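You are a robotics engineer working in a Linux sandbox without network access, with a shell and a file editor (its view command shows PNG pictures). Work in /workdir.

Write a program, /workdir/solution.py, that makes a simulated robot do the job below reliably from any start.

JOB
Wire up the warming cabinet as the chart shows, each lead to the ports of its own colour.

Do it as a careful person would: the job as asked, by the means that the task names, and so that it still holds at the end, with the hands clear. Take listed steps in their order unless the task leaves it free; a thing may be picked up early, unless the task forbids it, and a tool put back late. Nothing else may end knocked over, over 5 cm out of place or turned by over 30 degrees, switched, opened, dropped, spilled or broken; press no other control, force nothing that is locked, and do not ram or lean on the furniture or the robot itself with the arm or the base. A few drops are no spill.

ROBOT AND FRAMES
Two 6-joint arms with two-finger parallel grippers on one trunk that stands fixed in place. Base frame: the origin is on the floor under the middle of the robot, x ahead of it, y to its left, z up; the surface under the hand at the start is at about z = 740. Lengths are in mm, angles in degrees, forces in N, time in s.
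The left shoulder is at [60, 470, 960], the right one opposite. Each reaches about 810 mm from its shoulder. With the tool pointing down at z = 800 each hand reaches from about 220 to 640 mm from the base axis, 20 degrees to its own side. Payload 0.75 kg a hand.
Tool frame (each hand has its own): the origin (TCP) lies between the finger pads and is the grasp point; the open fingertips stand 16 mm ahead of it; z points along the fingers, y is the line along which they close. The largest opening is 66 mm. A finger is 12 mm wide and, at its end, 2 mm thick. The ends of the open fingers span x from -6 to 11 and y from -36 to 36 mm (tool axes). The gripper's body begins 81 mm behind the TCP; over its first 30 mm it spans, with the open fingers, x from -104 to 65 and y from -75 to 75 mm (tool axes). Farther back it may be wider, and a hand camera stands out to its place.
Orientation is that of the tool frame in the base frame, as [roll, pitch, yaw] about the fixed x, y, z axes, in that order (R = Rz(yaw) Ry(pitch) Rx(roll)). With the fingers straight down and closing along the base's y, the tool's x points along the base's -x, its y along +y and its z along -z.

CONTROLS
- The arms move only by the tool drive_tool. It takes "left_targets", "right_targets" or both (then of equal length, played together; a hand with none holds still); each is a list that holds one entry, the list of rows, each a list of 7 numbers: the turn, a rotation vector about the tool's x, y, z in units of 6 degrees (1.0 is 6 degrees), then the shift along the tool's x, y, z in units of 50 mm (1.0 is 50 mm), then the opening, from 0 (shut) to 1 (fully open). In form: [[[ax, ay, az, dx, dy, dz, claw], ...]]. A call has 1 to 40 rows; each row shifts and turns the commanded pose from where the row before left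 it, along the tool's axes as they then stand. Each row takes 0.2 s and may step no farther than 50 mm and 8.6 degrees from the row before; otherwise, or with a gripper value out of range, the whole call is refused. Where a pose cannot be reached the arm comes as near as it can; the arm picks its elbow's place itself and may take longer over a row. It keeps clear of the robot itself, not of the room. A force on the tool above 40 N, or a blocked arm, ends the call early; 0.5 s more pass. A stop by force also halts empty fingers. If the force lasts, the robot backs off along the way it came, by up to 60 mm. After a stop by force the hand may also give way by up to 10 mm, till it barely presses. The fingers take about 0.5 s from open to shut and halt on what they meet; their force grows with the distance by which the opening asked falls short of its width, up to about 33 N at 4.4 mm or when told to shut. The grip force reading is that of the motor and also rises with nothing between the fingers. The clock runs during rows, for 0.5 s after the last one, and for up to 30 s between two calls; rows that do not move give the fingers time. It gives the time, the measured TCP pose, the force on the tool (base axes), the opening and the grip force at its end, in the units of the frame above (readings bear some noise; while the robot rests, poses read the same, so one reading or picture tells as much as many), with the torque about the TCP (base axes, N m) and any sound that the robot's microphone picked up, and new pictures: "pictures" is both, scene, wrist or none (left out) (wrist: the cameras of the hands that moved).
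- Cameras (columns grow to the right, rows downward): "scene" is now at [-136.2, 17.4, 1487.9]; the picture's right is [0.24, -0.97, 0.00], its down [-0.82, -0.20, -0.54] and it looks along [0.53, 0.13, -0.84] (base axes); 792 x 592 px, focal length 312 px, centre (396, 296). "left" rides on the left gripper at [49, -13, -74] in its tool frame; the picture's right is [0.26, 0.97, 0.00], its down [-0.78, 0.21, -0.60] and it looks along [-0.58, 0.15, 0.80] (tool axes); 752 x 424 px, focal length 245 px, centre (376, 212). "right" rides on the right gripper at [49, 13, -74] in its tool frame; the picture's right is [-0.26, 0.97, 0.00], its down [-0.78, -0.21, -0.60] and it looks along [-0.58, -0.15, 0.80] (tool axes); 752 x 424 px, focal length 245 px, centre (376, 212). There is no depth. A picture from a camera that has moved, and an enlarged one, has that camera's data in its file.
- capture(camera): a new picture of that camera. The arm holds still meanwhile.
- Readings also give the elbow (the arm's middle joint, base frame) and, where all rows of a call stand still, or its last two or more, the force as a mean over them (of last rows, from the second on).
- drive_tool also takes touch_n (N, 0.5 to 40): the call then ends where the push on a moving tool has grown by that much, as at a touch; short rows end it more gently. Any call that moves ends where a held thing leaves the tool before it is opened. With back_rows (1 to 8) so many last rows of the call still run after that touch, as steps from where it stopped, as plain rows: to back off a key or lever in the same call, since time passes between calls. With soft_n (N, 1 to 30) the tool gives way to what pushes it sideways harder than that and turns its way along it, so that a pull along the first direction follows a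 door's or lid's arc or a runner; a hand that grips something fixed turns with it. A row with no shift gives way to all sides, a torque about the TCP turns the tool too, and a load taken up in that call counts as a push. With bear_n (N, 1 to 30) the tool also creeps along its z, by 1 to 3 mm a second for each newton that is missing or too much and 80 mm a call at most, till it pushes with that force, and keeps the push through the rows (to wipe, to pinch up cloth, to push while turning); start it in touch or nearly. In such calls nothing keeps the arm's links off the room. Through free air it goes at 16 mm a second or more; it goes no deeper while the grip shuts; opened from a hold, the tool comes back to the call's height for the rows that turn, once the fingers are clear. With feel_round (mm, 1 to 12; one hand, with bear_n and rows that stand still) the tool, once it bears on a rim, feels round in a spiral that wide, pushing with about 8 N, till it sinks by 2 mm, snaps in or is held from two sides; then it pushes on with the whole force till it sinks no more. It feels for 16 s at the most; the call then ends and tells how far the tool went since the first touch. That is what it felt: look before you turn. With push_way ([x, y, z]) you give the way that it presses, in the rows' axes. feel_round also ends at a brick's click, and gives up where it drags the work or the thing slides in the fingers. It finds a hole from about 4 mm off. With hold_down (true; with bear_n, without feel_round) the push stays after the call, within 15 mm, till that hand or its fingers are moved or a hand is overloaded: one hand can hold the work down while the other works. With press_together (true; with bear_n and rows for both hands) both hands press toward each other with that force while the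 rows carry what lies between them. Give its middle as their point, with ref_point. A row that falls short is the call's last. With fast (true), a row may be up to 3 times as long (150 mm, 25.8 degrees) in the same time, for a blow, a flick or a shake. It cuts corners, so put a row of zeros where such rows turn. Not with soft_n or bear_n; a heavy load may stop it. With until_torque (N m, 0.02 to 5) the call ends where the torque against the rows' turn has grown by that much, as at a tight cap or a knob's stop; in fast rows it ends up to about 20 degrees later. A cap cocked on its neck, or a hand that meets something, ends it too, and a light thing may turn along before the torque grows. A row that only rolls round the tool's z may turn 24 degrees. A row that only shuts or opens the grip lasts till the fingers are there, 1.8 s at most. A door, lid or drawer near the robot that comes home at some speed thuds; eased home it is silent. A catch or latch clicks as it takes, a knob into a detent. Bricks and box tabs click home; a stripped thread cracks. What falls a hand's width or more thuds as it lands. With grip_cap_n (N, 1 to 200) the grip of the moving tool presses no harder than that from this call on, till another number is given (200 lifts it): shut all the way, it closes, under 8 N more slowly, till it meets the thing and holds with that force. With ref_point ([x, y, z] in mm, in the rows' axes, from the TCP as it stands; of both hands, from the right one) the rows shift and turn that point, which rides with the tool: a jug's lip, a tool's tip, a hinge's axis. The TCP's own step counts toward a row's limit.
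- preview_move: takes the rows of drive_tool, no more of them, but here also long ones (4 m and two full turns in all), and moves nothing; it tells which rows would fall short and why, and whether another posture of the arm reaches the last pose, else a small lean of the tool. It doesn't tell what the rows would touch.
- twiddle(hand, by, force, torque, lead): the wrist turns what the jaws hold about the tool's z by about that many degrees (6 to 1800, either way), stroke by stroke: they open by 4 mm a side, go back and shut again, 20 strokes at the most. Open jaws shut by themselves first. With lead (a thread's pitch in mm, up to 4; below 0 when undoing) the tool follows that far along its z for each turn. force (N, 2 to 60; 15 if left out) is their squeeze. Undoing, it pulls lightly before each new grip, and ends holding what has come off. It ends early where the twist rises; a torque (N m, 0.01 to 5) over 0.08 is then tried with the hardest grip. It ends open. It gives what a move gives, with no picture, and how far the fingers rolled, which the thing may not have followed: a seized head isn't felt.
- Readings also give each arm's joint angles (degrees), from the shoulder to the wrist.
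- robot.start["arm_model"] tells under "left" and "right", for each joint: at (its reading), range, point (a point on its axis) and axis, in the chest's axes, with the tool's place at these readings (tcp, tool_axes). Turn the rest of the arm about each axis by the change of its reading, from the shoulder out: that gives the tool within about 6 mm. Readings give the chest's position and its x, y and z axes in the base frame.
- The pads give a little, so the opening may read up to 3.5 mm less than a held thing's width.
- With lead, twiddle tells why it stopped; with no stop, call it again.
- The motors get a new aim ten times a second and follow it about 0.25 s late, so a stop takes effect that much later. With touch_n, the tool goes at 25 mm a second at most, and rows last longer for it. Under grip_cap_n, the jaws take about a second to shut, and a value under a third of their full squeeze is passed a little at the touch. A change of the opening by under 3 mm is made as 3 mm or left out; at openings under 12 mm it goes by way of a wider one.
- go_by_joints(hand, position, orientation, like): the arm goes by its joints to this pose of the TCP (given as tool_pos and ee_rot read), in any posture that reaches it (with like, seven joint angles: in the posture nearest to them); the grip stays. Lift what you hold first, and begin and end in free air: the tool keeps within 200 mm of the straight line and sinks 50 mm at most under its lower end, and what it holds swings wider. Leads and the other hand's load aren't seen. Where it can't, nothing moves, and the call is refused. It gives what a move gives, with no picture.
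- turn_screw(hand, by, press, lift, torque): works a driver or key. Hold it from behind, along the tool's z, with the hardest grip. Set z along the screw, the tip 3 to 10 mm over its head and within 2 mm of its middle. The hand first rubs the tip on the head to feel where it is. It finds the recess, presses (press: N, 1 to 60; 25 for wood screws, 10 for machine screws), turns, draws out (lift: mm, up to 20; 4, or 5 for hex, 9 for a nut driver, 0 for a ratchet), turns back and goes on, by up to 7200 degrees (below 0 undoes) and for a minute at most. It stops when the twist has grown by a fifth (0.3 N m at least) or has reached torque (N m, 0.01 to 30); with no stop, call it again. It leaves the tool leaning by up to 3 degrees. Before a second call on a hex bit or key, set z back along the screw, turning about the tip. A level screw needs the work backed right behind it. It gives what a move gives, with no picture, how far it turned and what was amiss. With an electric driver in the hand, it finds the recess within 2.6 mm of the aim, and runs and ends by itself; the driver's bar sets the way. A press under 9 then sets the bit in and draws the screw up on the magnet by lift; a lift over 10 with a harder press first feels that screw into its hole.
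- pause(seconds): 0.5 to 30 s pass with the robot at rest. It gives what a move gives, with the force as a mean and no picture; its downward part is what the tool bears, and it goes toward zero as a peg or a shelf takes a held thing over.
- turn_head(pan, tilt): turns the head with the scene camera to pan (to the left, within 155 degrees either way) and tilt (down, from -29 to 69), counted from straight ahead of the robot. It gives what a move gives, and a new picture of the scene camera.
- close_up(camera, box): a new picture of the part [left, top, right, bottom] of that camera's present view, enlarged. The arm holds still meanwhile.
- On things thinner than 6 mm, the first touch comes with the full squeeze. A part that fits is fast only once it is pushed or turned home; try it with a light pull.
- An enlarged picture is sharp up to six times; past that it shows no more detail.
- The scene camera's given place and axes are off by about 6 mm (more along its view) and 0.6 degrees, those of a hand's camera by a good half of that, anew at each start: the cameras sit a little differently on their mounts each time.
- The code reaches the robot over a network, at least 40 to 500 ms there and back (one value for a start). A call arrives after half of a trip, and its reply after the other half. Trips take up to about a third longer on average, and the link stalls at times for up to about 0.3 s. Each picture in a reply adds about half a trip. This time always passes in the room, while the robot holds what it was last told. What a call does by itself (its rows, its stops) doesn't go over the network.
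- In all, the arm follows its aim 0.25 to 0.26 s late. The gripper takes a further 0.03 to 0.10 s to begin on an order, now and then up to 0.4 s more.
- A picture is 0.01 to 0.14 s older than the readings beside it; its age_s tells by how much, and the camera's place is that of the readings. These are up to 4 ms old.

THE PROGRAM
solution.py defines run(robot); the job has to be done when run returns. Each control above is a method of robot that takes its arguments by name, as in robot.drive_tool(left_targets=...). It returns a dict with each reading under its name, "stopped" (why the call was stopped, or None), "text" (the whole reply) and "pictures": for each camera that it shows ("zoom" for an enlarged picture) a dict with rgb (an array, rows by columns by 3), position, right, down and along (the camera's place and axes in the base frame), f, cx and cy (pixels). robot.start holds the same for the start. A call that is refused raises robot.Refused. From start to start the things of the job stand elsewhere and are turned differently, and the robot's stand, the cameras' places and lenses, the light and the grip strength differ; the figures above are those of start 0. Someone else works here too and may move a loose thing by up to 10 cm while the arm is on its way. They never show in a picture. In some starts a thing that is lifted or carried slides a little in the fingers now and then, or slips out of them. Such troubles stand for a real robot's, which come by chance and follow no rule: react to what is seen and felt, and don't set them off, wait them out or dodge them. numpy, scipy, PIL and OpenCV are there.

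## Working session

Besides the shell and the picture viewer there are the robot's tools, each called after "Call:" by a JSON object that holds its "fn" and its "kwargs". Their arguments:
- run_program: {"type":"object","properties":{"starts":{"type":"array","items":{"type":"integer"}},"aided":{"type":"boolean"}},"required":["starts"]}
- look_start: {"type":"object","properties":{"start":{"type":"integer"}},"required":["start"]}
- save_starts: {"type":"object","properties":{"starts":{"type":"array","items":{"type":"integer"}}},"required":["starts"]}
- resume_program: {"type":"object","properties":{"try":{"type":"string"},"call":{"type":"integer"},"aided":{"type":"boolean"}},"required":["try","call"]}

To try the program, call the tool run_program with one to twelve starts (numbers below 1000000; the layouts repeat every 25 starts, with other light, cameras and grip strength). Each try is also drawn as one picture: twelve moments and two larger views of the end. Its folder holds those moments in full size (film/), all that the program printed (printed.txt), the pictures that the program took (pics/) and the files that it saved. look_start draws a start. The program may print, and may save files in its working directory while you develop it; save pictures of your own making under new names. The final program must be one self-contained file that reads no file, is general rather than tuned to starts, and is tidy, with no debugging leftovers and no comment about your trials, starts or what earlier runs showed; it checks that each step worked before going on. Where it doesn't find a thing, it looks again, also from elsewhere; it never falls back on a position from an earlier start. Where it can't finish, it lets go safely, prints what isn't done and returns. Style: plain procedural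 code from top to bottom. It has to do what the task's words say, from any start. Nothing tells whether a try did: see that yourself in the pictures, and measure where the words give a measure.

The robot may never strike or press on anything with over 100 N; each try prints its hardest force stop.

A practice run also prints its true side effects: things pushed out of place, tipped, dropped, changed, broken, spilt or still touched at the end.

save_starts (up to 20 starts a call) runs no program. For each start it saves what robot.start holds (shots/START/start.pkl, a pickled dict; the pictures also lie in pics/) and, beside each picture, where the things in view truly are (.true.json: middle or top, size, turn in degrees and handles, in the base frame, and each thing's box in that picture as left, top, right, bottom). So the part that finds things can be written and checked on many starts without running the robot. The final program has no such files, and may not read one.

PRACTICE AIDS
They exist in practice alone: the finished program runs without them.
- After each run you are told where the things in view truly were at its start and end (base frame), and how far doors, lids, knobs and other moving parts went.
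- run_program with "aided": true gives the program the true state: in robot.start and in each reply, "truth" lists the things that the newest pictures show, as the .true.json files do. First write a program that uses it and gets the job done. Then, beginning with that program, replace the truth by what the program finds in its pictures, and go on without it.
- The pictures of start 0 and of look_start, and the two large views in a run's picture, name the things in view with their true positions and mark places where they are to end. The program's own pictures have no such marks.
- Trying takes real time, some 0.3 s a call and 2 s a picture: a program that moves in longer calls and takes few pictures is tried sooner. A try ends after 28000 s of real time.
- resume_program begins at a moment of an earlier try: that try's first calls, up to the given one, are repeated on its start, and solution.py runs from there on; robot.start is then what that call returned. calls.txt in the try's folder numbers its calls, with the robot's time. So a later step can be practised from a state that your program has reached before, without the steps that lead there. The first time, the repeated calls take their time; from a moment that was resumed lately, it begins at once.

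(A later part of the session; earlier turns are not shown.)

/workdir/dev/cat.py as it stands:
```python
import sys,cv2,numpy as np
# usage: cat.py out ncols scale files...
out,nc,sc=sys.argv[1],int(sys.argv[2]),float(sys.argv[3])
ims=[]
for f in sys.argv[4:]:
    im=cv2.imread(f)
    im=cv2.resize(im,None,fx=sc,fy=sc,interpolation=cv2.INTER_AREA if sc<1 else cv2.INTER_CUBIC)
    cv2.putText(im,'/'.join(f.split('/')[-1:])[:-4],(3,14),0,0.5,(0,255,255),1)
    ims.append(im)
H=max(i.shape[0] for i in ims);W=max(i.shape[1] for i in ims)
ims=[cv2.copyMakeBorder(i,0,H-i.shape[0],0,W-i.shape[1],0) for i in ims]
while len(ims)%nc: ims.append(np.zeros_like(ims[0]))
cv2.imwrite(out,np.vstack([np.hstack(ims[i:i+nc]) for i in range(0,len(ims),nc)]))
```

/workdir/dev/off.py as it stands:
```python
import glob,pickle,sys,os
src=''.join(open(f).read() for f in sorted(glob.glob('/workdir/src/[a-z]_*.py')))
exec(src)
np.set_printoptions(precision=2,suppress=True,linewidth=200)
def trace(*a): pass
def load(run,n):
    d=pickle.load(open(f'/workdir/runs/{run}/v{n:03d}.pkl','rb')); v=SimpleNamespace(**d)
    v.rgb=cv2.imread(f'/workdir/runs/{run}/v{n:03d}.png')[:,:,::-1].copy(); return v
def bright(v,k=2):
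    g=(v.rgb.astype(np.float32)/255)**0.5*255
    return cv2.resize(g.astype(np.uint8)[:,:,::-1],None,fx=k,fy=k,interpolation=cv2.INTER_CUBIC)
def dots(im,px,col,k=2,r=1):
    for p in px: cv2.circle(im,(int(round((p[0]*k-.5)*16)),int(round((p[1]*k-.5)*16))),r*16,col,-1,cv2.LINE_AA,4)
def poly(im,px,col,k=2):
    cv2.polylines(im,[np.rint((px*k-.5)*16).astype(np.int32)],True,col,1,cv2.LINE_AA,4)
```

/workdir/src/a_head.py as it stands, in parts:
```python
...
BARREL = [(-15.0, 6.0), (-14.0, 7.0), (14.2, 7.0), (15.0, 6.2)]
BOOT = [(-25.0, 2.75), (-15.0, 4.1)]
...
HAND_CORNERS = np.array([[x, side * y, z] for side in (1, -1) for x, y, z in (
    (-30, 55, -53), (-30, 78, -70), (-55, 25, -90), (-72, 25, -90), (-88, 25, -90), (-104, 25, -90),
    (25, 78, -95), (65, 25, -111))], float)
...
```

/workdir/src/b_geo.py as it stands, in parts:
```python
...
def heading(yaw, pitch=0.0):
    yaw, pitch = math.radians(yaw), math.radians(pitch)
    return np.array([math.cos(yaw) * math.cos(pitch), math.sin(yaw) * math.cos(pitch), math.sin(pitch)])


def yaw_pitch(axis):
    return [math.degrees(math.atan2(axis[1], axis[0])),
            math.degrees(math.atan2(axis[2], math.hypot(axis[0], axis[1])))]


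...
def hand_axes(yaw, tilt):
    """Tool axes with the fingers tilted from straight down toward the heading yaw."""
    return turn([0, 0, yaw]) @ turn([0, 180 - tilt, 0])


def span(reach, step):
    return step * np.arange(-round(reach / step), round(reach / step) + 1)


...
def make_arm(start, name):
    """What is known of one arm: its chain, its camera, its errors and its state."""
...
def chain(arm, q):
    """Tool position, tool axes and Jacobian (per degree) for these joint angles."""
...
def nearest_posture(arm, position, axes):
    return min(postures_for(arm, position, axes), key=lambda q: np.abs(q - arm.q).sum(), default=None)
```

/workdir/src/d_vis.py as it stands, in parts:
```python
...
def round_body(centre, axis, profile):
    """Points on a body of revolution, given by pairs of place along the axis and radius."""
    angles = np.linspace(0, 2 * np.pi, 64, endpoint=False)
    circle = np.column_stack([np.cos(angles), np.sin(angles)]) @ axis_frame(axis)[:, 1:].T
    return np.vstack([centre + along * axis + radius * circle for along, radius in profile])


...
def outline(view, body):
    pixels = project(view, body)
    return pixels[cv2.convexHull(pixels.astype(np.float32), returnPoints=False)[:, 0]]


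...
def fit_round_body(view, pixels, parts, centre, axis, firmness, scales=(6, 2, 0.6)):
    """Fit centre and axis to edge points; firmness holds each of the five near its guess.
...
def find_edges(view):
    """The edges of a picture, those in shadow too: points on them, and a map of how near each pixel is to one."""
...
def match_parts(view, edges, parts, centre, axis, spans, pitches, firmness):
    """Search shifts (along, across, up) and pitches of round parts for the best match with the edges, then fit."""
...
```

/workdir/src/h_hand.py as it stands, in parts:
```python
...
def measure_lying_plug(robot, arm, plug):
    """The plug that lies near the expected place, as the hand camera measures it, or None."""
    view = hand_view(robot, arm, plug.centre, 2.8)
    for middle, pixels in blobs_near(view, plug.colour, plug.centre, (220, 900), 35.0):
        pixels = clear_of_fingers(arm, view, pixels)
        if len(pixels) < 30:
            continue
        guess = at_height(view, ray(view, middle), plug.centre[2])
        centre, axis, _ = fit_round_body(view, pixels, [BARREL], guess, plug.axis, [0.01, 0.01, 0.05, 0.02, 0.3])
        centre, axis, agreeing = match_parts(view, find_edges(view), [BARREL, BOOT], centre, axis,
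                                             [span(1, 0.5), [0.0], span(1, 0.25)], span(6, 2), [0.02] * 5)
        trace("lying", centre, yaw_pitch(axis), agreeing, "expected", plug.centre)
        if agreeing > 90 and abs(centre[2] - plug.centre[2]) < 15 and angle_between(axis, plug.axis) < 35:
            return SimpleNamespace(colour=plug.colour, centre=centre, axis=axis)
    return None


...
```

Call:
{"fn": "run_program", "kwargs": {"starts": [1,3,5,7,8,9,10,11]}}

```text
start 1: the program ran to its end; ended at 472 s after 337 calls; force stops 0; side effects: none; picture: runs/020_start1/film.png
truly, at the start (base frame, mm): red lead middle [252.0, 317.0, 744.0]; red plug middle [375.0, 332.0, 747.0], turned -123.0 degrees; red plug middle [289.0, 198.0, 747.0], turned -122.0 degrees; orange lead middle [236.0, 19.0, 742.0]; orange plug middle [306.0, 248.0, 747.0], turned -82.0 degrees; orange plug middle [381.0, -177.0, 747.0], turned -84.0 degrees; blue lead middle [262.0, -24.0, 744.0]; blue plug middle [375.0, 106.0, 747.0], turned -109.0 degrees; blue plug middle [332.0, -196.0, 747.0], turned -98.0 degrees; green lead middle [334.0, -85.0, 749.0]; green plug middle [364.0, 7.0, 747.0], turned -87.0 degrees
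truly, at the end (base frame, mm): red lead middle [337.0, 242.0, 760.0]; red plug middle [430.0, 320.0, 780.0], turned -90.0 degrees; red plug middle [430.0, 165.0, 780.0], turned -89.0 degrees; orange lead middle [294.0, -27.0, 751.0]; orange plug middle [430.0, 115.0, 779.0], turned -91.0 degrees; orange plug middle [428.0, -195.0, 779.0], turned -91.0 degrees; blue lead middle [339.0, -95.0, 758.0]; blue plug middle [428.0, 65.0, 780.0], turned -90.0 degrees; blue plug middle [429.0, -255.0, 780.0], turned -90.0 degrees; green lead middle [359.0, -71.0, 760.0]; green plug middle [431.0, 15.0, 780.0], turned -90.0 degrees
All plugs are home in the ports of their colour.

start 3: the program ran to its end; ended at 464 s after 345 calls; force stops 0; side effects: none; picture: runs/020_start3/film.png
truly, at the start (base frame, mm): red lead middle [323.0, 305.0, 743.0]; red plug middle [414.0, 390.0, 747.0], turned -87.0 degrees; red plug middle [422.0, 230.0, 747.0], turned -87.0 degrees; orange lead middle [313.0, -87.0, 742.0]; orange plug middle [420.0, 129.0, 747.0], turned -89.0 degrees; orange plug middle [411.0, -297.0, 747.0], turned -86.0 degrees; blue lead middle [284.0, -88.0, 744.0]; blue plug middle [341.0, 89.0, 747.0], turned -77.0 degrees; blue plug middle [408.0, -224.0, 747.0], turned -77.0 degrees; green lead middle [387.0, -37.0, 749.0]; green plug middle [413.0, 75.0, 747.0], turned -93.0 degrees
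truly, at the end (base frame, mm): red lead middle [386.0, 242.0, 760.0]; red plug middle [480.0, 320.0, 780.0], turned -90.0 degrees; red plug middle [478.0, 165.0, 780.0], turned -89.0 degrees; orange lead middle [342.0, -45.0, 754.0]; orange plug middle [478.0, 115.0, 779.0], turned -90.0 degrees; orange plug middle [480.0, -195.0, 780.0], turned -91.0 degrees; blue lead middle [388.0, -95.0, 757.0]; blue plug middle [479.0, 65.0, 780.0], turned -90.0 degrees; blue plug middle [478.0, -255.0, 780.0], turned -90.0 degrees; green lead middle [408.0, -72.0, 761.0]; green plug middle [481.0, 15.0, 780.0], turned -90.0 degrees
All plugs are home in the ports of their colour.

start 5: the program ran to its end; ended at 433 s after 352 calls; force stops 0; side effects: none; picture: runs/020_start5/film.png
truly, at the start (base frame, mm): red lead middle [350.0, 295.0, 743.0]; red plug middle [440.0, 380.0, 747.0], turned -87.0 degrees; red plug middle [449.0, 220.0, 747.0], turned -87.0 degrees; orange lead middle [285.0, -60.0, 743.0]; orange plug middle [389.0, 157.0, 747.0], turned -86.0 degrees; orange plug middle [401.0, -271.0, 747.0], turned -89.0 degrees; blue lead middle [277.0, -31.0, 743.0]; blue plug middle [404.0, 102.0, 747.0], turned -105.0 degrees; blue plug middle [332.0, -209.0, 747.0], turned -105.0 degrees; green lead middle [385.0, -66.0, 749.0]; green plug middle [416.0, 40.0, 747.0], turned -85.0 degrees
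truly, at the end (base frame, mm): red lead middle [386.0, 243.0, 760.0]; red plug middle [479.0, 320.0, 780.0], turned -90.0 degrees; red plug middle [479.0, 165.0, 780.0], turned -90.0 degrees; orange lead middle [365.0, -77.0, 755.0]; orange plug middle [479.0, 115.0, 780.0], turned -90.0 degrees; orange plug middle [480.0, -195.0, 780.0], turned -90.0 degrees; blue lead middle [387.0, -92.0, 760.0]; blue plug middle [480.0, 65.0, 780.0], turned -90.0 degrees; blue plug middle [479.0, -255.0, 779.0], turned -90.0 degrees; green lead middle [408.0, -72.0, 761.0]; green plug middle [481.0, 15.0, 780.0], turned -89.0 degrees
All plugs are home in the ports of their colour.

start 7: the program ran to its end; ended at 410 s after 350 calls; force stops 0; side effects: none; picture: runs/020_start7/film.png
truly, at the start (base frame, mm): red lead middle [368.0, 310.0, 743.0]; red plug middle [426.0, 420.0, 747.0], turned -68.0 degrees; red plug middle [487.0, 272.0, 747.0], turned -68.0 degrees; orange lead middle [370.0, -22.0, 742.0]; orange plug middle [471.0, 196.0, 747.0], turned -88.0 degrees; orange plug middle [483.0, -234.0, 747.0], turned -88.0 degrees; blue lead middle [392.0, -11.0, 743.0]; blue plug middle [487.0, 148.0, 747.0], turned -91.0 degrees; blue plug middle [483.0, -173.0, 747.0], turned -91.0 degrees; green lead middle [443.0, -31.0, 749.0]; green plug middle [487.0, 67.0, 747.0], turned -82.0 degrees
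truly, at the end (base frame, mm): red lead middle [436.0, 293.0, 760.0]; red plug middle [528.0, 370.0, 780.0], turned -90.0 degrees; red plug middle [529.0, 215.0, 780.0], turned -90.0 degrees; orange lead middle [391.0, 9.0, 754.0]; orange plug middle [530.0, 165.0, 780.0], turned -90.0 degrees; orange plug middle [529.0, -145.0, 780.0], turned -90.0 degrees; blue lead middle [438.0, -44.0, 757.0]; blue plug middle [530.0, 115.0, 780.0], turned -90.0 degrees; blue plug middle [529.0, -205.0, 780.0], turned -91.0 degrees; green lead middle [459.0, -20.0, 760.0]; green plug middle [532.0, 65.0, 780.0], turned -90.0 degrees
All plugs are home in the ports of their colour.

start 8: the program ran to its end; ended at 510 s after 346 calls; force stops 1, the hardest at 40 N; side effects: none; picture: runs/020_start8/film.png
truly, at the start (base frame, mm): red lead middle [330.0, 241.0, 743.0]; red plug middle [415.0, 332.0, 747.0], turned -83.0 degrees; red plug middle [434.0, 173.0, 747.0], turned -83.0 degrees; orange lead middle [296.0, -141.0, 742.0]; orange plug middle [379.0, 85.0, 747.0], turned -84.0 degrees; orange plug middle [426.0, -343.0, 747.0], turned -84.0 degrees; blue lead middle [259.0, -23.0, 743.0]; blue plug middle [364.0, 130.0, 747.0], turned -94.0 degrees; blue plug middle [339.0, -189.0, 747.0], turned -94.0 degrees; green lead middle [396.0, -99.0, 749.0]; green plug middle [443.0, 3.0, 747.0], turned -96.0 degrees; wiring chart middle [699.0, 226.0, 873.0], turned -90.0 degrees
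truly, at the end (base frame, mm): red lead middle [385.0, 193.0, 759.0]; red plug middle [479.0, 270.0, 780.0], turned -90.0 degrees; red plug middle [479.0, 115.0, 780.0], turned -90.0 degrees; orange lead middle [344.0, -100.0, 753.0]; orange plug middle [480.0, 65.0, 780.0], turned -90.0 degrees; orange plug middle [479.0, -245.0, 780.0], turned -89.0 degrees; blue lead middle [389.0, -146.0, 758.0]; blue plug middle [480.0, 15.0, 780.0], turned -90.0 degrees; blue plug middle [479.0, -305.0, 779.0], turned -91.0 degrees; green lead middle [409.0, -120.0, 760.0]; green plug middle [481.0, -35.0, 780.0], turned -91.0 degrees
All plugs are home in the ports of their colour.

start 9: the program ran to its end; ended at 401 s after 339 calls; force stops 0; side effects: none; picture: runs/020_start9/film.png
truly, at the start (base frame, mm): red lead middle [403.0, 368.0, 743.0]; red plug middle [470.0, 473.0, 747.0], turned -73.0 degrees; red plug middle [517.0, 320.0, 747.0], turned -73.0 degrees; orange lead middle [345.0, -62.0, 743.0]; orange plug middle [446.0, 178.0, 747.0], turned -78.0 degrees; orange plug middle [434.0, -251.0, 747.0], turned -73.0 degrees; blue lead middle [322.0, -35.0, 743.0]; blue plug middle [398.0, 137.0, 747.0], turned -79.0 degrees; blue plug middle [434.0, -180.0, 747.0], turned -82.0 degrees; green lead middle [448.0, 1.0, 749.0]; green plug middle [497.0, 104.0, 747.0], turned -94.0 degrees
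truly, at the end (base frame, mm): red lead middle [436.0, 292.0, 760.0]; red plug middle [528.0, 370.0, 780.0], turned -90.0 degrees; red plug middle [530.0, 215.0, 780.0], turned -90.0 degrees; orange lead middle [412.0, -23.0, 754.0]; orange plug middle [530.0, 165.0, 780.0], turned -90.0 degrees; orange plug middle [530.0, -145.0, 780.0], turned -90.0 degrees; blue lead middle [438.0, -42.0, 757.0]; blue plug middle [529.0, 115.0, 779.0], turned -89.0 degrees; blue plug middle [528.0, -205.0, 780.0], turned -90.0 degrees; green lead middle [459.0, -22.0, 760.0]; green plug middle [531.0, 65.0, 780.0], turned -90.0 degrees
All plugs are home in the ports of their colour.

start 10: the program ran to its end; ended at 556 s after 398 calls; force stops 0; side effects: none; picture: runs/020_start10/film.png
truly, at the start (base frame, mm): red lead middle [237.0, 256.0, 744.0]; red plug middle [357.0, 288.0, 747.0], turned -115.0 degrees; red plug middle [288.0, 143.0, 747.0], turned -116.0 degrees; orange lead middle [227.0, -9.0, 743.0]; orange plug middle [313.0, 215.0, 747.0], turned -81.0 degrees; orange plug middle [369.0, -213.0, 747.0], turned -93.0 degrees; blue lead middle [251.0, -81.0, 743.0]; blue plug middle [373.0, 59.0, 747.0], turned -101.0 degrees; blue plug middle [314.0, -255.0, 747.0], turned -103.0 degrees; green lead middle [346.0, -109.0, 749.0]; green plug middle [395.0, -12.0, 747.0], turned -95.0 degrees; wiring chart middle [664.0, 142.0, 873.0], turned -85.0 degrees
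truly, at the end (base frame, mm): red lead middle [337.0, 187.0, 760.0]; red plug middle [430.0, 270.0, 780.0], turned -90.0 degrees; red plug middle [428.0, 114.0, 780.0], turned -87.0 degrees; orange lead middle [347.0, -45.0, 761.0]; orange plug middle [429.0, 66.0, 780.0], turned -93.0 degrees; orange plug middle [428.0, -245.0, 779.0], turned -91.0 degrees; blue lead middle [340.0, -146.0, 756.0]; blue plug middle [430.0, 15.0, 779.0], turned -90.0 degrees; blue plug middle [429.0, -305.0, 780.0], turned -90.0 degrees; green lead middle [359.0, -121.0, 760.0]; green plug middle [431.0, -35.0, 780.0], turned -90.0 degrees
All plugs are home in the ports of their colour.

start 11: the program ran to its end; ended at 489 s after 328 calls; force stops 0; side effects: none; picture: runs/020_start11/film.png
truly, at the start (base frame, mm): red lead middle [292.0, 266.0, 743.0]; red plug middle [374.0, 359.0, 747.0], turned -82.0 degrees; red plug middle [398.0, 201.0, 747.0], turned -82.0 degrees; orange lead middle [257.0, -118.0, 742.0]; orange plug middle [369.0, 95.0, 747.0], turned -91.0 degrees; orange plug middle [360.0, -335.0, 747.0], turned -91.0 degrees; blue lead middle [274.0, -110.0, 743.0]; blue plug middle [398.0, 28.0, 747.0], turned -102.0 degrees; blue plug middle [332.0, -286.0, 747.0], turned -102.0 degrees; green lead middle [335.0, -115.0, 749.0]; green plug middle [366.0, -15.0, 747.0], turned -92.0 degrees; wiring chart middle [683.0, 187.0, 873.0], turned -96.0 degrees
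truly, at the end (base frame, mm): red lead middle [336.0, 192.0, 759.0]; red plug middle [429.0, 270.0, 779.0], turned -90.0 degrees; red plug middle [430.0, 115.0, 780.0], turned -90.0 degrees; orange lead middle [291.0, -91.0, 754.0]; orange plug middle [429.0, 65.0, 780.0], turned -90.0 degrees; orange plug middle [429.0, -245.0, 780.0], turned -91.0 degrees; blue lead middle [339.0, -144.0, 757.0]; blue plug middle [430.0, 15.0, 780.0], turned -90.0 degrees; blue plug middle [429.0, -305.0, 779.0], turned -91.0 degrees; green lead middle [360.0, -121.0, 760.0]; green plug middle [432.0, -35.0, 780.0], turned -90.0 degrees
All plugs are home in the ports of their colour.
```

```bash
cd /workdir && python3 dev/sum.py s 020; grep -h '^seat' runs/020_start{1,10}/trace.txt; python3 dev/sum.py push 020_start8 020_start10; ls runs/020_start10 | grep -v '^v0'| tr '\n' ' '; ls runs/020_start10/film
```

```text
020_start1 7 plans;  
020_start3 7 plans;  
020_start5 7 plans;  
020_start7 7 plans;  
020_start8 7 plans;  ["#39 go_by_joints 50.00 ['stopped (right hand): the force on the tool passed its limit at 40 N (the readings ar"]
020_start9 7 plans;  
020_start10 8 plans; red0@134(l t45 FAIL looks0 lines0) orange5@189(r t30 ok looks1 lines4) red1@276(l t30 ok looks2 lines6) 
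020_start11 7 plans;  
seat [-0.27  0.07 -0.71] 106.00 [15.79  0.32 -0.94] 183.81 1
seat [ 0.18  0.1  -0.12] 105.86 [15.14  0.42 -0.36] 190.26 1
seat [ 0.42 -0.16 -0.92] 106.22 [15.83 -0.07 -0.45] 176.41 1
seat [ 0.4   0.44 -1.54] 105.79 [17.09  0.29 -0.66] 186.61 1
seat [ 0.29 -0.03 -0.7 ] 105.94 [15.91  0.38 -1.39] 175.23 1
seat [ 0.32 -0.27 -0.35] 106.37 [16.98 -0.87  0.1 ] 205.13 1
seat [ 0.33  0.27 -0.64] 107.17 [16.58 -0.57 -1.47] 203.09 1
seat [0.26 0.04 0.18] 106.99 [15.75  0.29 -0.69] 184.70 1
seat [0.04 0.2  0.36] 95.81 [15.79  1.08 -1.09] 136.82 1
seat [0.18 0.09 0.06] 107.12 [15.68 -0.46 -2.76] 110.23 1
seat [-0.06  0.17 -0.13] 107.31 [16.29  0.49 -1.51] 186.03 1
seat [0.46 0.13 0.56] 106.41 [15.41 -0.1  -0.06] 187.68 1
seat [ 0.28 -0.31 -0.32] 106.28 [16.57 -0.44 -0.11] 195.07 1
seat [ 0.87 -0.28 -0.55] 105.84 [16.16 -0.25 -0.83] 190.13 1
020_start8 green right 9.5/11/22 10.2/14/19 10.4/15/31 13.0/18/18 13.4/18/28 True
020_start8 orange right 3.7/1/15 5.3/2/16 5.8/3/21 8.1/5/19 9.4/5/21 True
020_start8 red left 4.3/0/21 4.8/2/25 6.0/4/26 6.0/5/26 8.3/7/20 True
020_start8 orange left 5.0/4/27 5.5/5/29 5.7/7/29 6.8/10/23 9.3/11/23 True
020_start8 blue right 5.4/5/24 5.5/7/24 6.4/9/22 7.5/11/25 9.1/12/24 True
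020_start8 blue left 4.6/12/32 4.6/14/29 5.5/17/26 7.8/18/25 9.8/18/32 True
020_start8 red left 4.9/7/26 5.7/9/23 6.0/11/24 6.5/13/27 9.2/15/26 True
20_start10 green right 8.9/5/22 9.5/8/22 9.9/9/25 10.0/12/21 13.7/14/20 True
20_start10 blue left 4.2/12/22 4.8/14/28 5.1/16/20 5.7/18/32 9.5/20/23 True
20_start10 blue right 4.5/8/24 4.8/10/26 5.4/12/29 7.3/14/24 9.6/15/24 True
20_start10 orange right 4.7/2/23 5.1/3/23 6.0/5/26 7.4/7/27 8.4/8/26 True
20_start10 orange left 3.6/7/17 4.3/9/23 5.6/11/31 5.8/12/26 8.9/15/24 True
20_start10 red left 4.3/7/15 4.9/8/20 6.0/10/25 8.3/12/28 8.8/12/27 True
20_start10 red left 2.0/3/16 3.1/5/17 4.4/6/23 7.3/7/21 9.0/7/22 True
calls.txt drives.pkl film film.png map01.jpg map02.jpg map03.jpg map04.jpg map05.jpg map06.jpg map07.jpg map08.jpg map09.jpg map10.jpg pics printed.txt solution.py trace.txt 00_0s.png
01_22s.png
02_55s.png
03_77s.png
04_99s.png
05_126s.png
06_181s.png
07_225s.png
08_280s.png
09_346s.png
10_476s.png
11_556s.png
```

View /workdir/runs/020_start10/film.png

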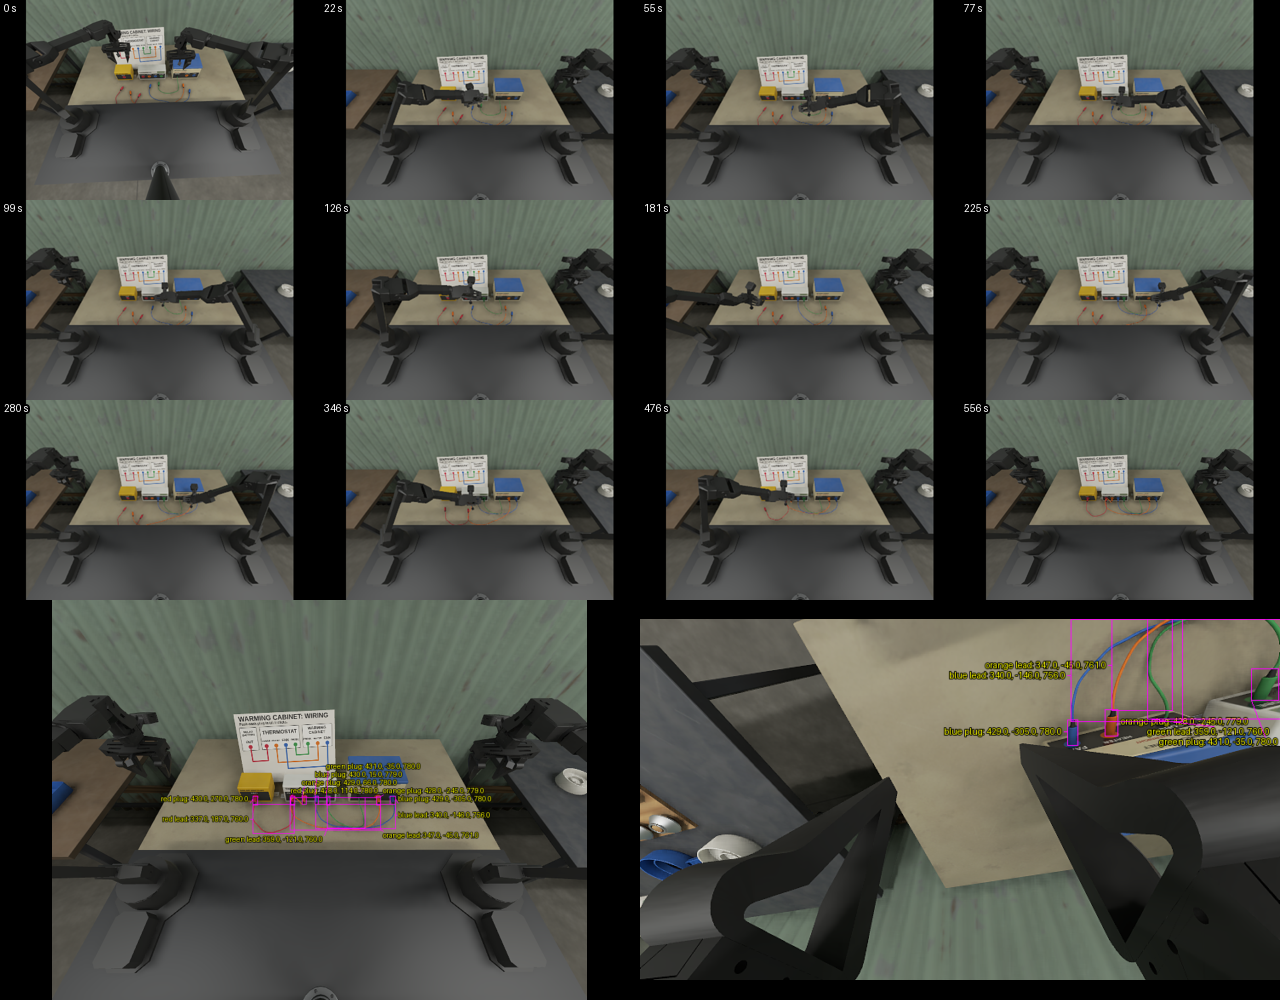

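```bash
cd /workdir && R=runs/020_start10; grep -B1 '^seat' $R/trace.txt | grep view | head -3; grep -v '^view\|^ring\|^offsets\|^push' $R/trace.txt | sed -n '/PLAN red 0.*call 134/,/RESULT/p;/PLAN red 1/,/RESULT/p' | cut -c1-150; python3 - <<'EOF'
import cv2,numpy as np
R='/workdir/runs/020_start10/'
ims=[cv2.imread(R+'map%02d.jpg'%i)[450:1020,500:1500] for i in (2,5,7,10)]
im=np.vstack([np.hstack(ims[:2]),np.hstack(ims[2:])]); im=((im/255.)**0.6*255).astype(np.uint8)
cv2.imwrite('/workdir/dev/a.png',cv2.resize(im,None,fx=.7,fy=.7,interpolation=cv2.INTER_AREA))
EOF
```

```text
view 38 call 378
view 39 call 381
view 40 call 384
PLAN red 0 left 45 0 5.85 [ 36.93  -5.77 149.09  50.57 -11.2  -44.44] way_to_port call 134
lying [365.91 283.88 747.35] [-22.48 -11.85] 71.96 expected [361.38 286.25 747.  ]
RESULT red 0 False
PLAN red 1 left 30 0 0.42 [ 61.64  29.71  86.85 -34.88  57.52  83.63] way_to_port call 276
lying [382.61  70.91 748.88] [ 2.4  -6.07] 185.36 expected [384.38  71.4  747.61]
settle [ 0.75 -0.06  1.23]
settle [-1.15  0.92 -2.5 ]
settle [ 1.21 -0.11 -0.17]
grasp 12.20 [-0.3 -0.4  6.8]
held [ 4.49 -0.08 10.73] [ -0.5  -36.04] 140.47
settle [-0.63  0.41  1.81]
held [ 4.5  -0.14 10.2 ] [ -0.57 -35.2 ] 118.80
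port [448.41 113.66 780.3 ] [ 1.2  -0.07 -0.46] 114.62
line -9.00 [-10.25  -0.87  -1.66]
line -5.00 [-6.31 -2.13 -0.4 ]
line -1.50 [-4.61 -2.4  -0.02]
line -9.00 [-9.52 -0.62  0.29]
line -5.00 [-6.62 -0.03 -0.23]
line -1.50 [-4.31 -0.24 -0.72]
settle [-1.99 -3.07 -0.84]
settle [-0.16  0.98 -0.2 ]
held [ 4.49 -0.06 10.76] [ -0.76 -35.96] 145.90
port [446.87 113.54 780.78] [-1.54 -0.13  0.48] 113.35
line -9.00 [-8.63  0.26 -0.7 ]
line -5.00 [-5.79  0.41 -1.14]
line -1.50 [-2.32 -1.13 -0.9 ]
line -9.00 [-7.29  0.76  0.19]
line -5.00 [-4.59 -0.29 -0.34]
line -1.50 [-1.97 -1.14 -0.52]
line -9.00 [-7.72  0.91 -0.49]
line -5.00 [-5.41  0.05 -0.59]
line -1.50 [-2.4  -1.85  0.11]
line -9.00 [-8.91  2.21  0.77]
line -5.00 [-5.09 -0.17 -0.74]
line -1.50 [-2.27 -0.49 -0.42]
   #333 drive_tool 469.30 ['heard: snap'] None
RESULT red 1 True
```

View /workdir/dev/a.png

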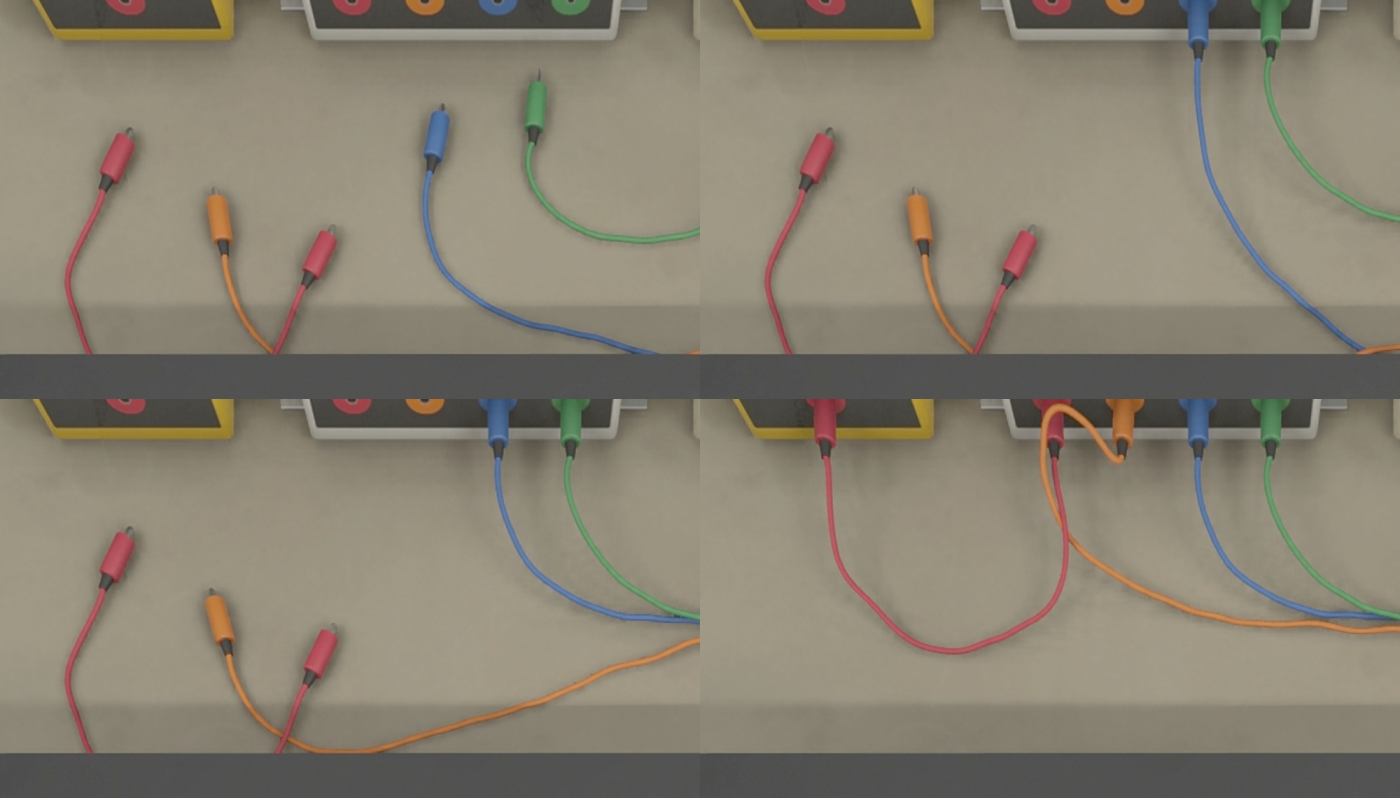

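```bash
cd /workdir && grep -B4 -A6 '#39 ' runs/020_start8/trace.txt | cut -c1-420; sed -n 34,43p runs/020_start8/calls.txt; grep -A1 'call 134' runs/020_start10/trace.txt | tail -1; ls runs/020_start8/film; python3 - <<'EOF'
exec(open('/workdir/dev/off.py').read())
import re
L=open('/workdir/runs/020_start10/trace.txt').read()
n=int(re.search(r'call 134\nview (\d+)',L).group(1))
v=load('020_start10',n); cv2.imwrite('/workdir/dev/m0.png',bright(v,1))
cv2.imwrite('/workdir/dev/m1.png',bright(load('020_start10',39),1))
EOF
python3 dev/cat.py dev/a.png 2 1 dev/m0.png dev/m1.png
```

```text
offsets right [ 0.28 -0.11  0.04  1.35 -0.96  0.43] 1 0.21 {5: ([ 493.59, -240.08,  779.95,    0.08])}
view 10 call 38
ring 5 [ 495.61 -242.22  780.76] [ 0.04 -0.42] 76.39
offsets right [ 0.27 -0.09  0.04  0.74 -0.81  0.45] 2 0.21 {5: ([ 494.64, -241.81,  780.14,    0.34])}
   #39 go_by_joints 50.00 ['stopped (right hand): the force on the tool passed its limit at 40 N (the readings are from after the stop); the commanded pose is now the measured one'] stopped (right hand): the force on the tool passed its limit at 40 N (the readings are from after the stop); the commanded pose is now the measured one
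view 11 call 42
ring 5 [ 495.12 -241.94  779.82] [ 0.34 -0.5 ] 81.28
ring 6 [ 496.62 -301.81  779.31] [ 0.91 -1.07] 78.45
offsets right [ 0.43  0.01 -0.13  0.56 -0.9   0.82] 4 0.28 {5: ([ 495.63, -240.51,  780.6 ,    0.3 ]), 6: ([ 497.12, -300.35,  780.  ,    0.44])}
view 12 call 45
ring 3 [493.09  19.39 781.16] [ 0.35 -0.18] 78.58
34 43.3 s drive_tool
35 43.6 s close_up
36 45.9 s go_by_joints
37 47.1 s drive_tool
38 47.4 s close_up
39 50.0 s go_by_joints
40 51.3 s go_by_joints
41 52.5 s drive_tool
42 52.8 s close_up
43 55.0 s go_by_joints
view 21 call 138
00_0s.png
01_23s.png
02_51s.png
03_74s.png
04_97s.png
05_123s.png
06_165s.png
07_209s.png
08_260s.png
09_325s.png
10_425s.png
11_510s.png
```

View /workdir/dev/a.png

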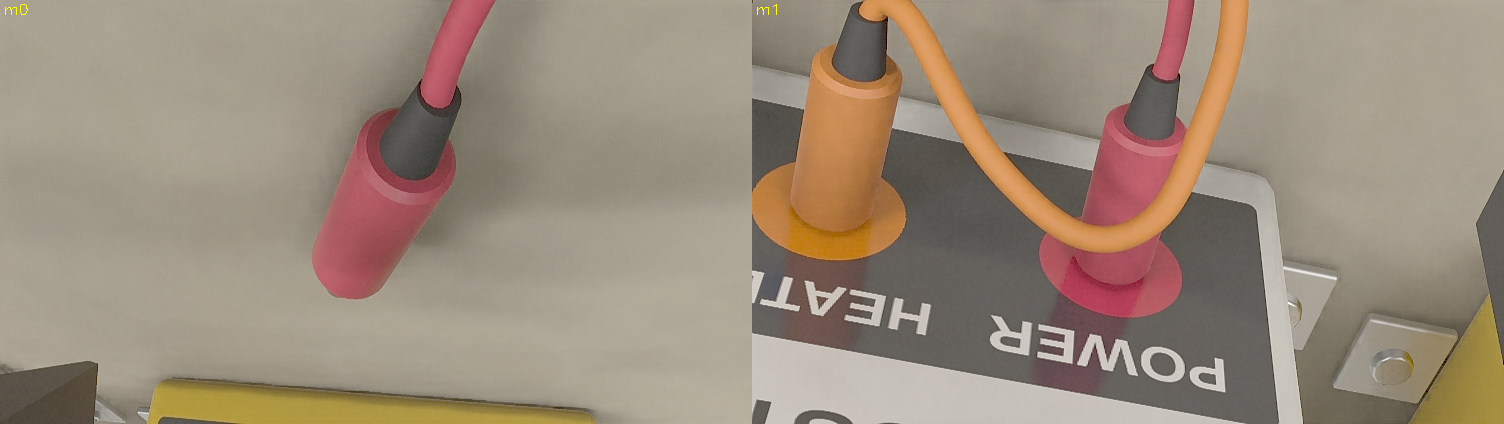

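```bash
cd /workdir && python3 - <<'EOF'
exec(open('/workdir/dev/off.py').read())
v=load('020_start10',21); print(v.q, v.position, v.tool)
E=find_edges(v)
for p in (-25,-18,-12,-6,0):
    c,a,g=match_parts(v,E,[BARREL,BOOT],np.array([365.9,283.9,747.3]),heading(-22.5,p),[span(4,1),span(2,.5),span(4,.5)],span(4,2),[0.02]*5)
    print(p,c,yaw_pitch(a),g)
D=pickle.load(open('/workdir/runs/020_start8/drives.pkl','rb'))
for d in D:
    if 33<d['n']<45: print(d['n'],d['hand'],d['q'],d['F'])
start=pickle.load(open('/workdir/shots/8/start.pkl','rb')); arm=make_arm(start,'right')
arm.q=[d for d in D if d['n']==37][0]['q']
axes=hand_axes(-25,25); q=nearest_posture(arm,np.array([494.6,-241.8,780])-axes@(arm.camera.position+215*arm.camera.axes[:,2]),axes)
for s in np.linspace(0,1,6):
    qq=arm.q+s*(q-arm.q); p,a,J=chain(arm,qq); C=p+HAND_CORNERS@a.T; print(qq,p,C[:,2].min(),C[:,0].min())
EOF
grep -h 'offsets left' runs/020_start10/trace.txt | tail -1 | cut -c1-100; grep -h -A3 '^PLAN' runs/020_*/trace.txt | grep -v '^view\|settle\|^--' | paste - - | awk '{print}' | python3 -c "
import sys,re
for l in sys.stdin:
    m=re.search(r'PLAN (\w+) \d (\w+) (\d+) \S+ (\S+) \[(.*?)\].*lying \[.*?\] \[(.*?)\] (\S+)',l)
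    if m and (abs(float(m[6].split()[1]))>1.5 or float(m[7])<215 or abs(float(m[5].split()[4]))<22): print(m[1],m[2],m[3],m[4],'q',m[5],'|',m[6],m[7])
"
```

```text
[ 37.58  16.42 150.99  16.43 -32.47  -8.12] [266.24 309.22 813.58] [355.98 285.53 798.04]
-25 [358.84 285.76 754.05] [-20.708978603857005, -23.152036892251378] 62.6601795296749
-18 [366.37 283.67 747.29] [-22.320593379676854, -12.740164945551951] 66.88519891087327
-12 [362.89 285.2  747.76] [-23.540122789520893, -5.80572625114435] 113.6242255995562
-6 [361.17 285.62 748.75] [-22.731674525646394, -6.115885895633955] 97.80698491940039
0 [359.91 285.96 749.32] [-22.624299137223822, -5.7754525727255395] 95.02799865302165
34 right [ 37.27  14.86 110.31  -6.58  45.78  31.35] [-5.8 -4.7  1.7]
37 right [ 26.24   8.86 135.33  33.33   8.2  -41.88] [ 7.9  5.  -4. ]
41 right [ 42.2   12.12 136.54  98.01 -22.54 -63.23] [ 9.1  5.4 -6.3]
44 right [ 61.58  34.42  95.24 132.25 -34.07 -97.44] [ -5.4 -11.9   2.8]
[ 26.24   8.86 135.33  33.33   8.2  -41.88] [ 391.2 -289.3  829.8] 890.3657462159426 286.54911299201
[ 31.19  12.32 128.56  56.27  -3.56 -50.27] [ 444.   -249.62  857.4 ] 897.3370730804502 323.23032323784105
[ 36.14  15.79 121.79  79.2  -15.32 -58.66] [ 477.1  -229.65  875.61] 901.4599692335414 349.4742136793604
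[ 41.09  19.25 115.02 102.14 -27.08 -67.04] [ 483.25 -218.97  876.46] 903.7926908484833 357.04470396139936
[ 46.04  22.72 108.25 125.08 -38.84 -75.43] [ 458.49 -204.63  860.83] 905.413308092886 335.3513330869739
[ 50.98  26.18 101.48 148.02 -50.6  -83.81] [ 402.94 -176.78  838.68] 899.3911920440393 296.47081889921805
offsets left [-0.24  0.03 -0.3   1.12 -0.42  2.52] 13 0.23 {0: ([447.69, 269.04, 780.  ,  -0.12]), 1
red left 45 6.17 q  18.54  -6.51 149.71 -53.2  -10.78  41.69 | -32.7   -3.53 134.45
red left 25 1.05 q  53.23  19.03 103.06 -16.    36.41  30.67 | -29.6   -6.66 246.97
red left 45 5.85 q  36.93  -5.77 149.09  50.57 -11.2  -44.44 | -22.48 -11.85 71.96
```

```bash
cd /workdir && python3 - <<'EOF'
exec(open('/workdir/dev/off.py').read())
v=load('020_start10',21)
E=find_edges(v)
c,a,g=match_parts(v,E,[BARREL,BOOT],np.array([365.9,283.9,747.3]),heading(-25.5,0),[span(8,.7),span(3,.4),span(6,.4)],span(2,2),[0.02]*5)
print(c,yaw_pitch(a),g)
im=bright(v,2); dots(im,E[0],(255,255,255),2,1)
for part in (BARREL,BOOT): poly(im,outline(v,round_body(c,a,part)),(255,255,0),2)
cv2.imwrite('/workdir/dev/a.png',im[100:650,500:1100])
EOF
```

```text
[360.02 286.42 748.24] [-25.102886731409736, -0.33068638678808565] 206.52936662293453
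```

View /workdir/dev/a.png

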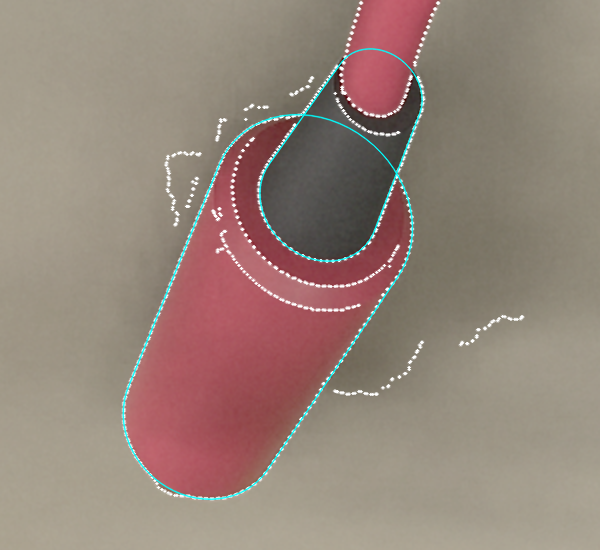

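```bash
cd /workdir && cat > dev/ly.py <<'EOF'
exec(open('/workdir/dev/off.py').read())
import re,time
from multiprocessing import Pool
cases=[]
for run in sorted(glob.glob('/workdir/runs/020*'))+['/workdir/runs/018_start%d'%i for i in (2,4,6)]+['/workdir/runs/017_start0']:
    L=open(run+'/trace.txt').read()
    for m in re.finditer(r'PLAN (\w+) \d (\w+) (\d+).*\nview (\d+).*\nlying \[(.*?)\] \[(.*?)\] (\S+)',L):
        cases.append((os.path.basename(run),m[1],int(m[3]),int(m[4]),np.array(m[5].split(),float),np.array(m[6].split(),float),float(m[7])))
def one(c):
    run,col,tilt,n,c0,yp,g0=c
    v=load(run,n); arm=SimpleNamespace(gap=v.gap)
    globals()['hand_view']=lambda *a: v
    got=[]
    globals()['trace']=lambda *a: got.append(a)
    t=time.time()
    p=measure_lying_plug(None,arm,SimpleNamespace(colour=col,centre=v.point,axis=heading(yp[0]+3)))
    return c,p,got[-1][3] if got else 0,time.time()-t
if __name__=='__main__':
    with Pool(4) as P: R=P.map(one,cases)
    for c,p,g,t in R:
        if p is None or g<215 or c[6]<215 or np.linalg.norm(p.centre-c[4])>1: print(c[:4],c[4],c[5],c[6],'->',None if p is None else (p.centre,np.round(yaw_pitch(p.axis),1)),'%.0f'%g)
    print(len(R),np.mean([r[3] for r in R]))
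EOF
python3 - <<'EOF'
p='/workdir/src/h_hand.py'; s=open(p).read()
old=s[s.index("        centre, axis, _ = fit_round_body(view, pixels, [BARREL]"):s.index('        trace("lying"')]
new='''        centre, axis, _ = fit_round_body(view, pixels, [BARREL, BOOT], guess, plug.axis, [0.01, 0.01, 0.1, 0.05, 2.0])
        centre, axis, agreeing = match_parts(view, find_edges(view), [BARREL, BOOT], centre, axis,
                                             [span(3, 0.5), span(0.8, 0.4), span(3, 0.3)], span(9, 3), [0.02] * 5)
'''
open(p,'w').write(s.replace(old,new))
EOF
nproc; OMP_NUM_THREADS=1 python3 dev/ly.py
```

```text
2
('020_start1', 'red', 45, 15) [383.19 331.85 749.  ] [-32.7   -3.53] 134.45 -> (array([382.91, 332.08, 748.57]), array([-33. ,  -0.2])) 205
('020_start10', 'red', 45, 21) [365.91 283.88 747.35] [-22.48 -11.85] 71.96 -> (array([360.05, 286.41, 748.22]), array([-25.1,  -0.3])) 207
('020_start10', 'red', 30, 31) [382.61  70.91 748.88] [ 2.4  -6.07] 185.36 -> (array([382.59,  70.91, 748.9 ]), array([ 2.4, -6.1])) 185
('020_start11', 'red', 30, 15) [378.54 359.92 747.08] [ 9.65 -6.5 ] 166.74 -> (array([377.15, 359.61, 747.71]), array([8.4, 0.2])) 246
('020_start7', 'red', 30, 28) [424.79 429.08 746.59] [35.41 -7.14] 160.59 -> (array([424.32, 428.74, 745.98]), array([35.1,  0.6])) 249
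('020_start8', 'red', 30, 21) [414.35 332.24 746.07] [ 7.4  -6.55] 166.77 -> (array([413.11, 332.05, 746.45]), array([6.6, 0.6])) 242
('020_start8', 'blue', 30, 30) [356.84  86.47 745.93] [59.15 -5.58] 163.4 -> (array([356.21,  85.38, 746.33]), array([58.4,  0.7])) 251
('018_start2', 'blue', 40, 15) [ 389.5  -287.67  746.75] [12.72 -6.4 ] 147.29 -> (array([ 387.79, -288.01,  747.25]), array([13.8,  0. ])) 182
('018_start2', 'red', 30, 23) [339.08 338.26 743.97] [-0.19 -6.4 ] 168.37 -> (array([337.76, 338.23, 744.5 ]), array([-1. ,  0.6])) 202
('018_start2', 'red', 30, 27) [334.41 176.91 744.81] [ 2.6  -7.12] 166.66 -> (array([333.07, 176.82, 745.32]), array([ 2. , -0.1])) 193
('018_start6', 'red', 40, 15) [458.81 226.21 747.55] [-27.62  -6.37] 155.02 -> (array([458.83, 226.2 , 747.54]), array([-27.6,  -6.4])) 157
('018_start6', 'red', 30, 32) [381.87  76.25 746.53] [9.39 0.58] 196.37 -> (array([381.87,  76.25, 746.53]), array([9.4, 0.6])) 196
('018_start6', 'orange', 45, 36) [ 382.18 -437.86  748.33] [-3.62 -3.84] 104.58 -> (array([ 382.18, -437.86,  748.33]), array([-3.6, -3.8])) 105
('017_start0', 'red', 35, 20) [442.34 473.71 743.95] [ 4.28 -6.76] 159.14 -> (array([441.02, 473.58, 744.26]), array([3.2, 0.2])) 196
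86 0.4982770930889041
```

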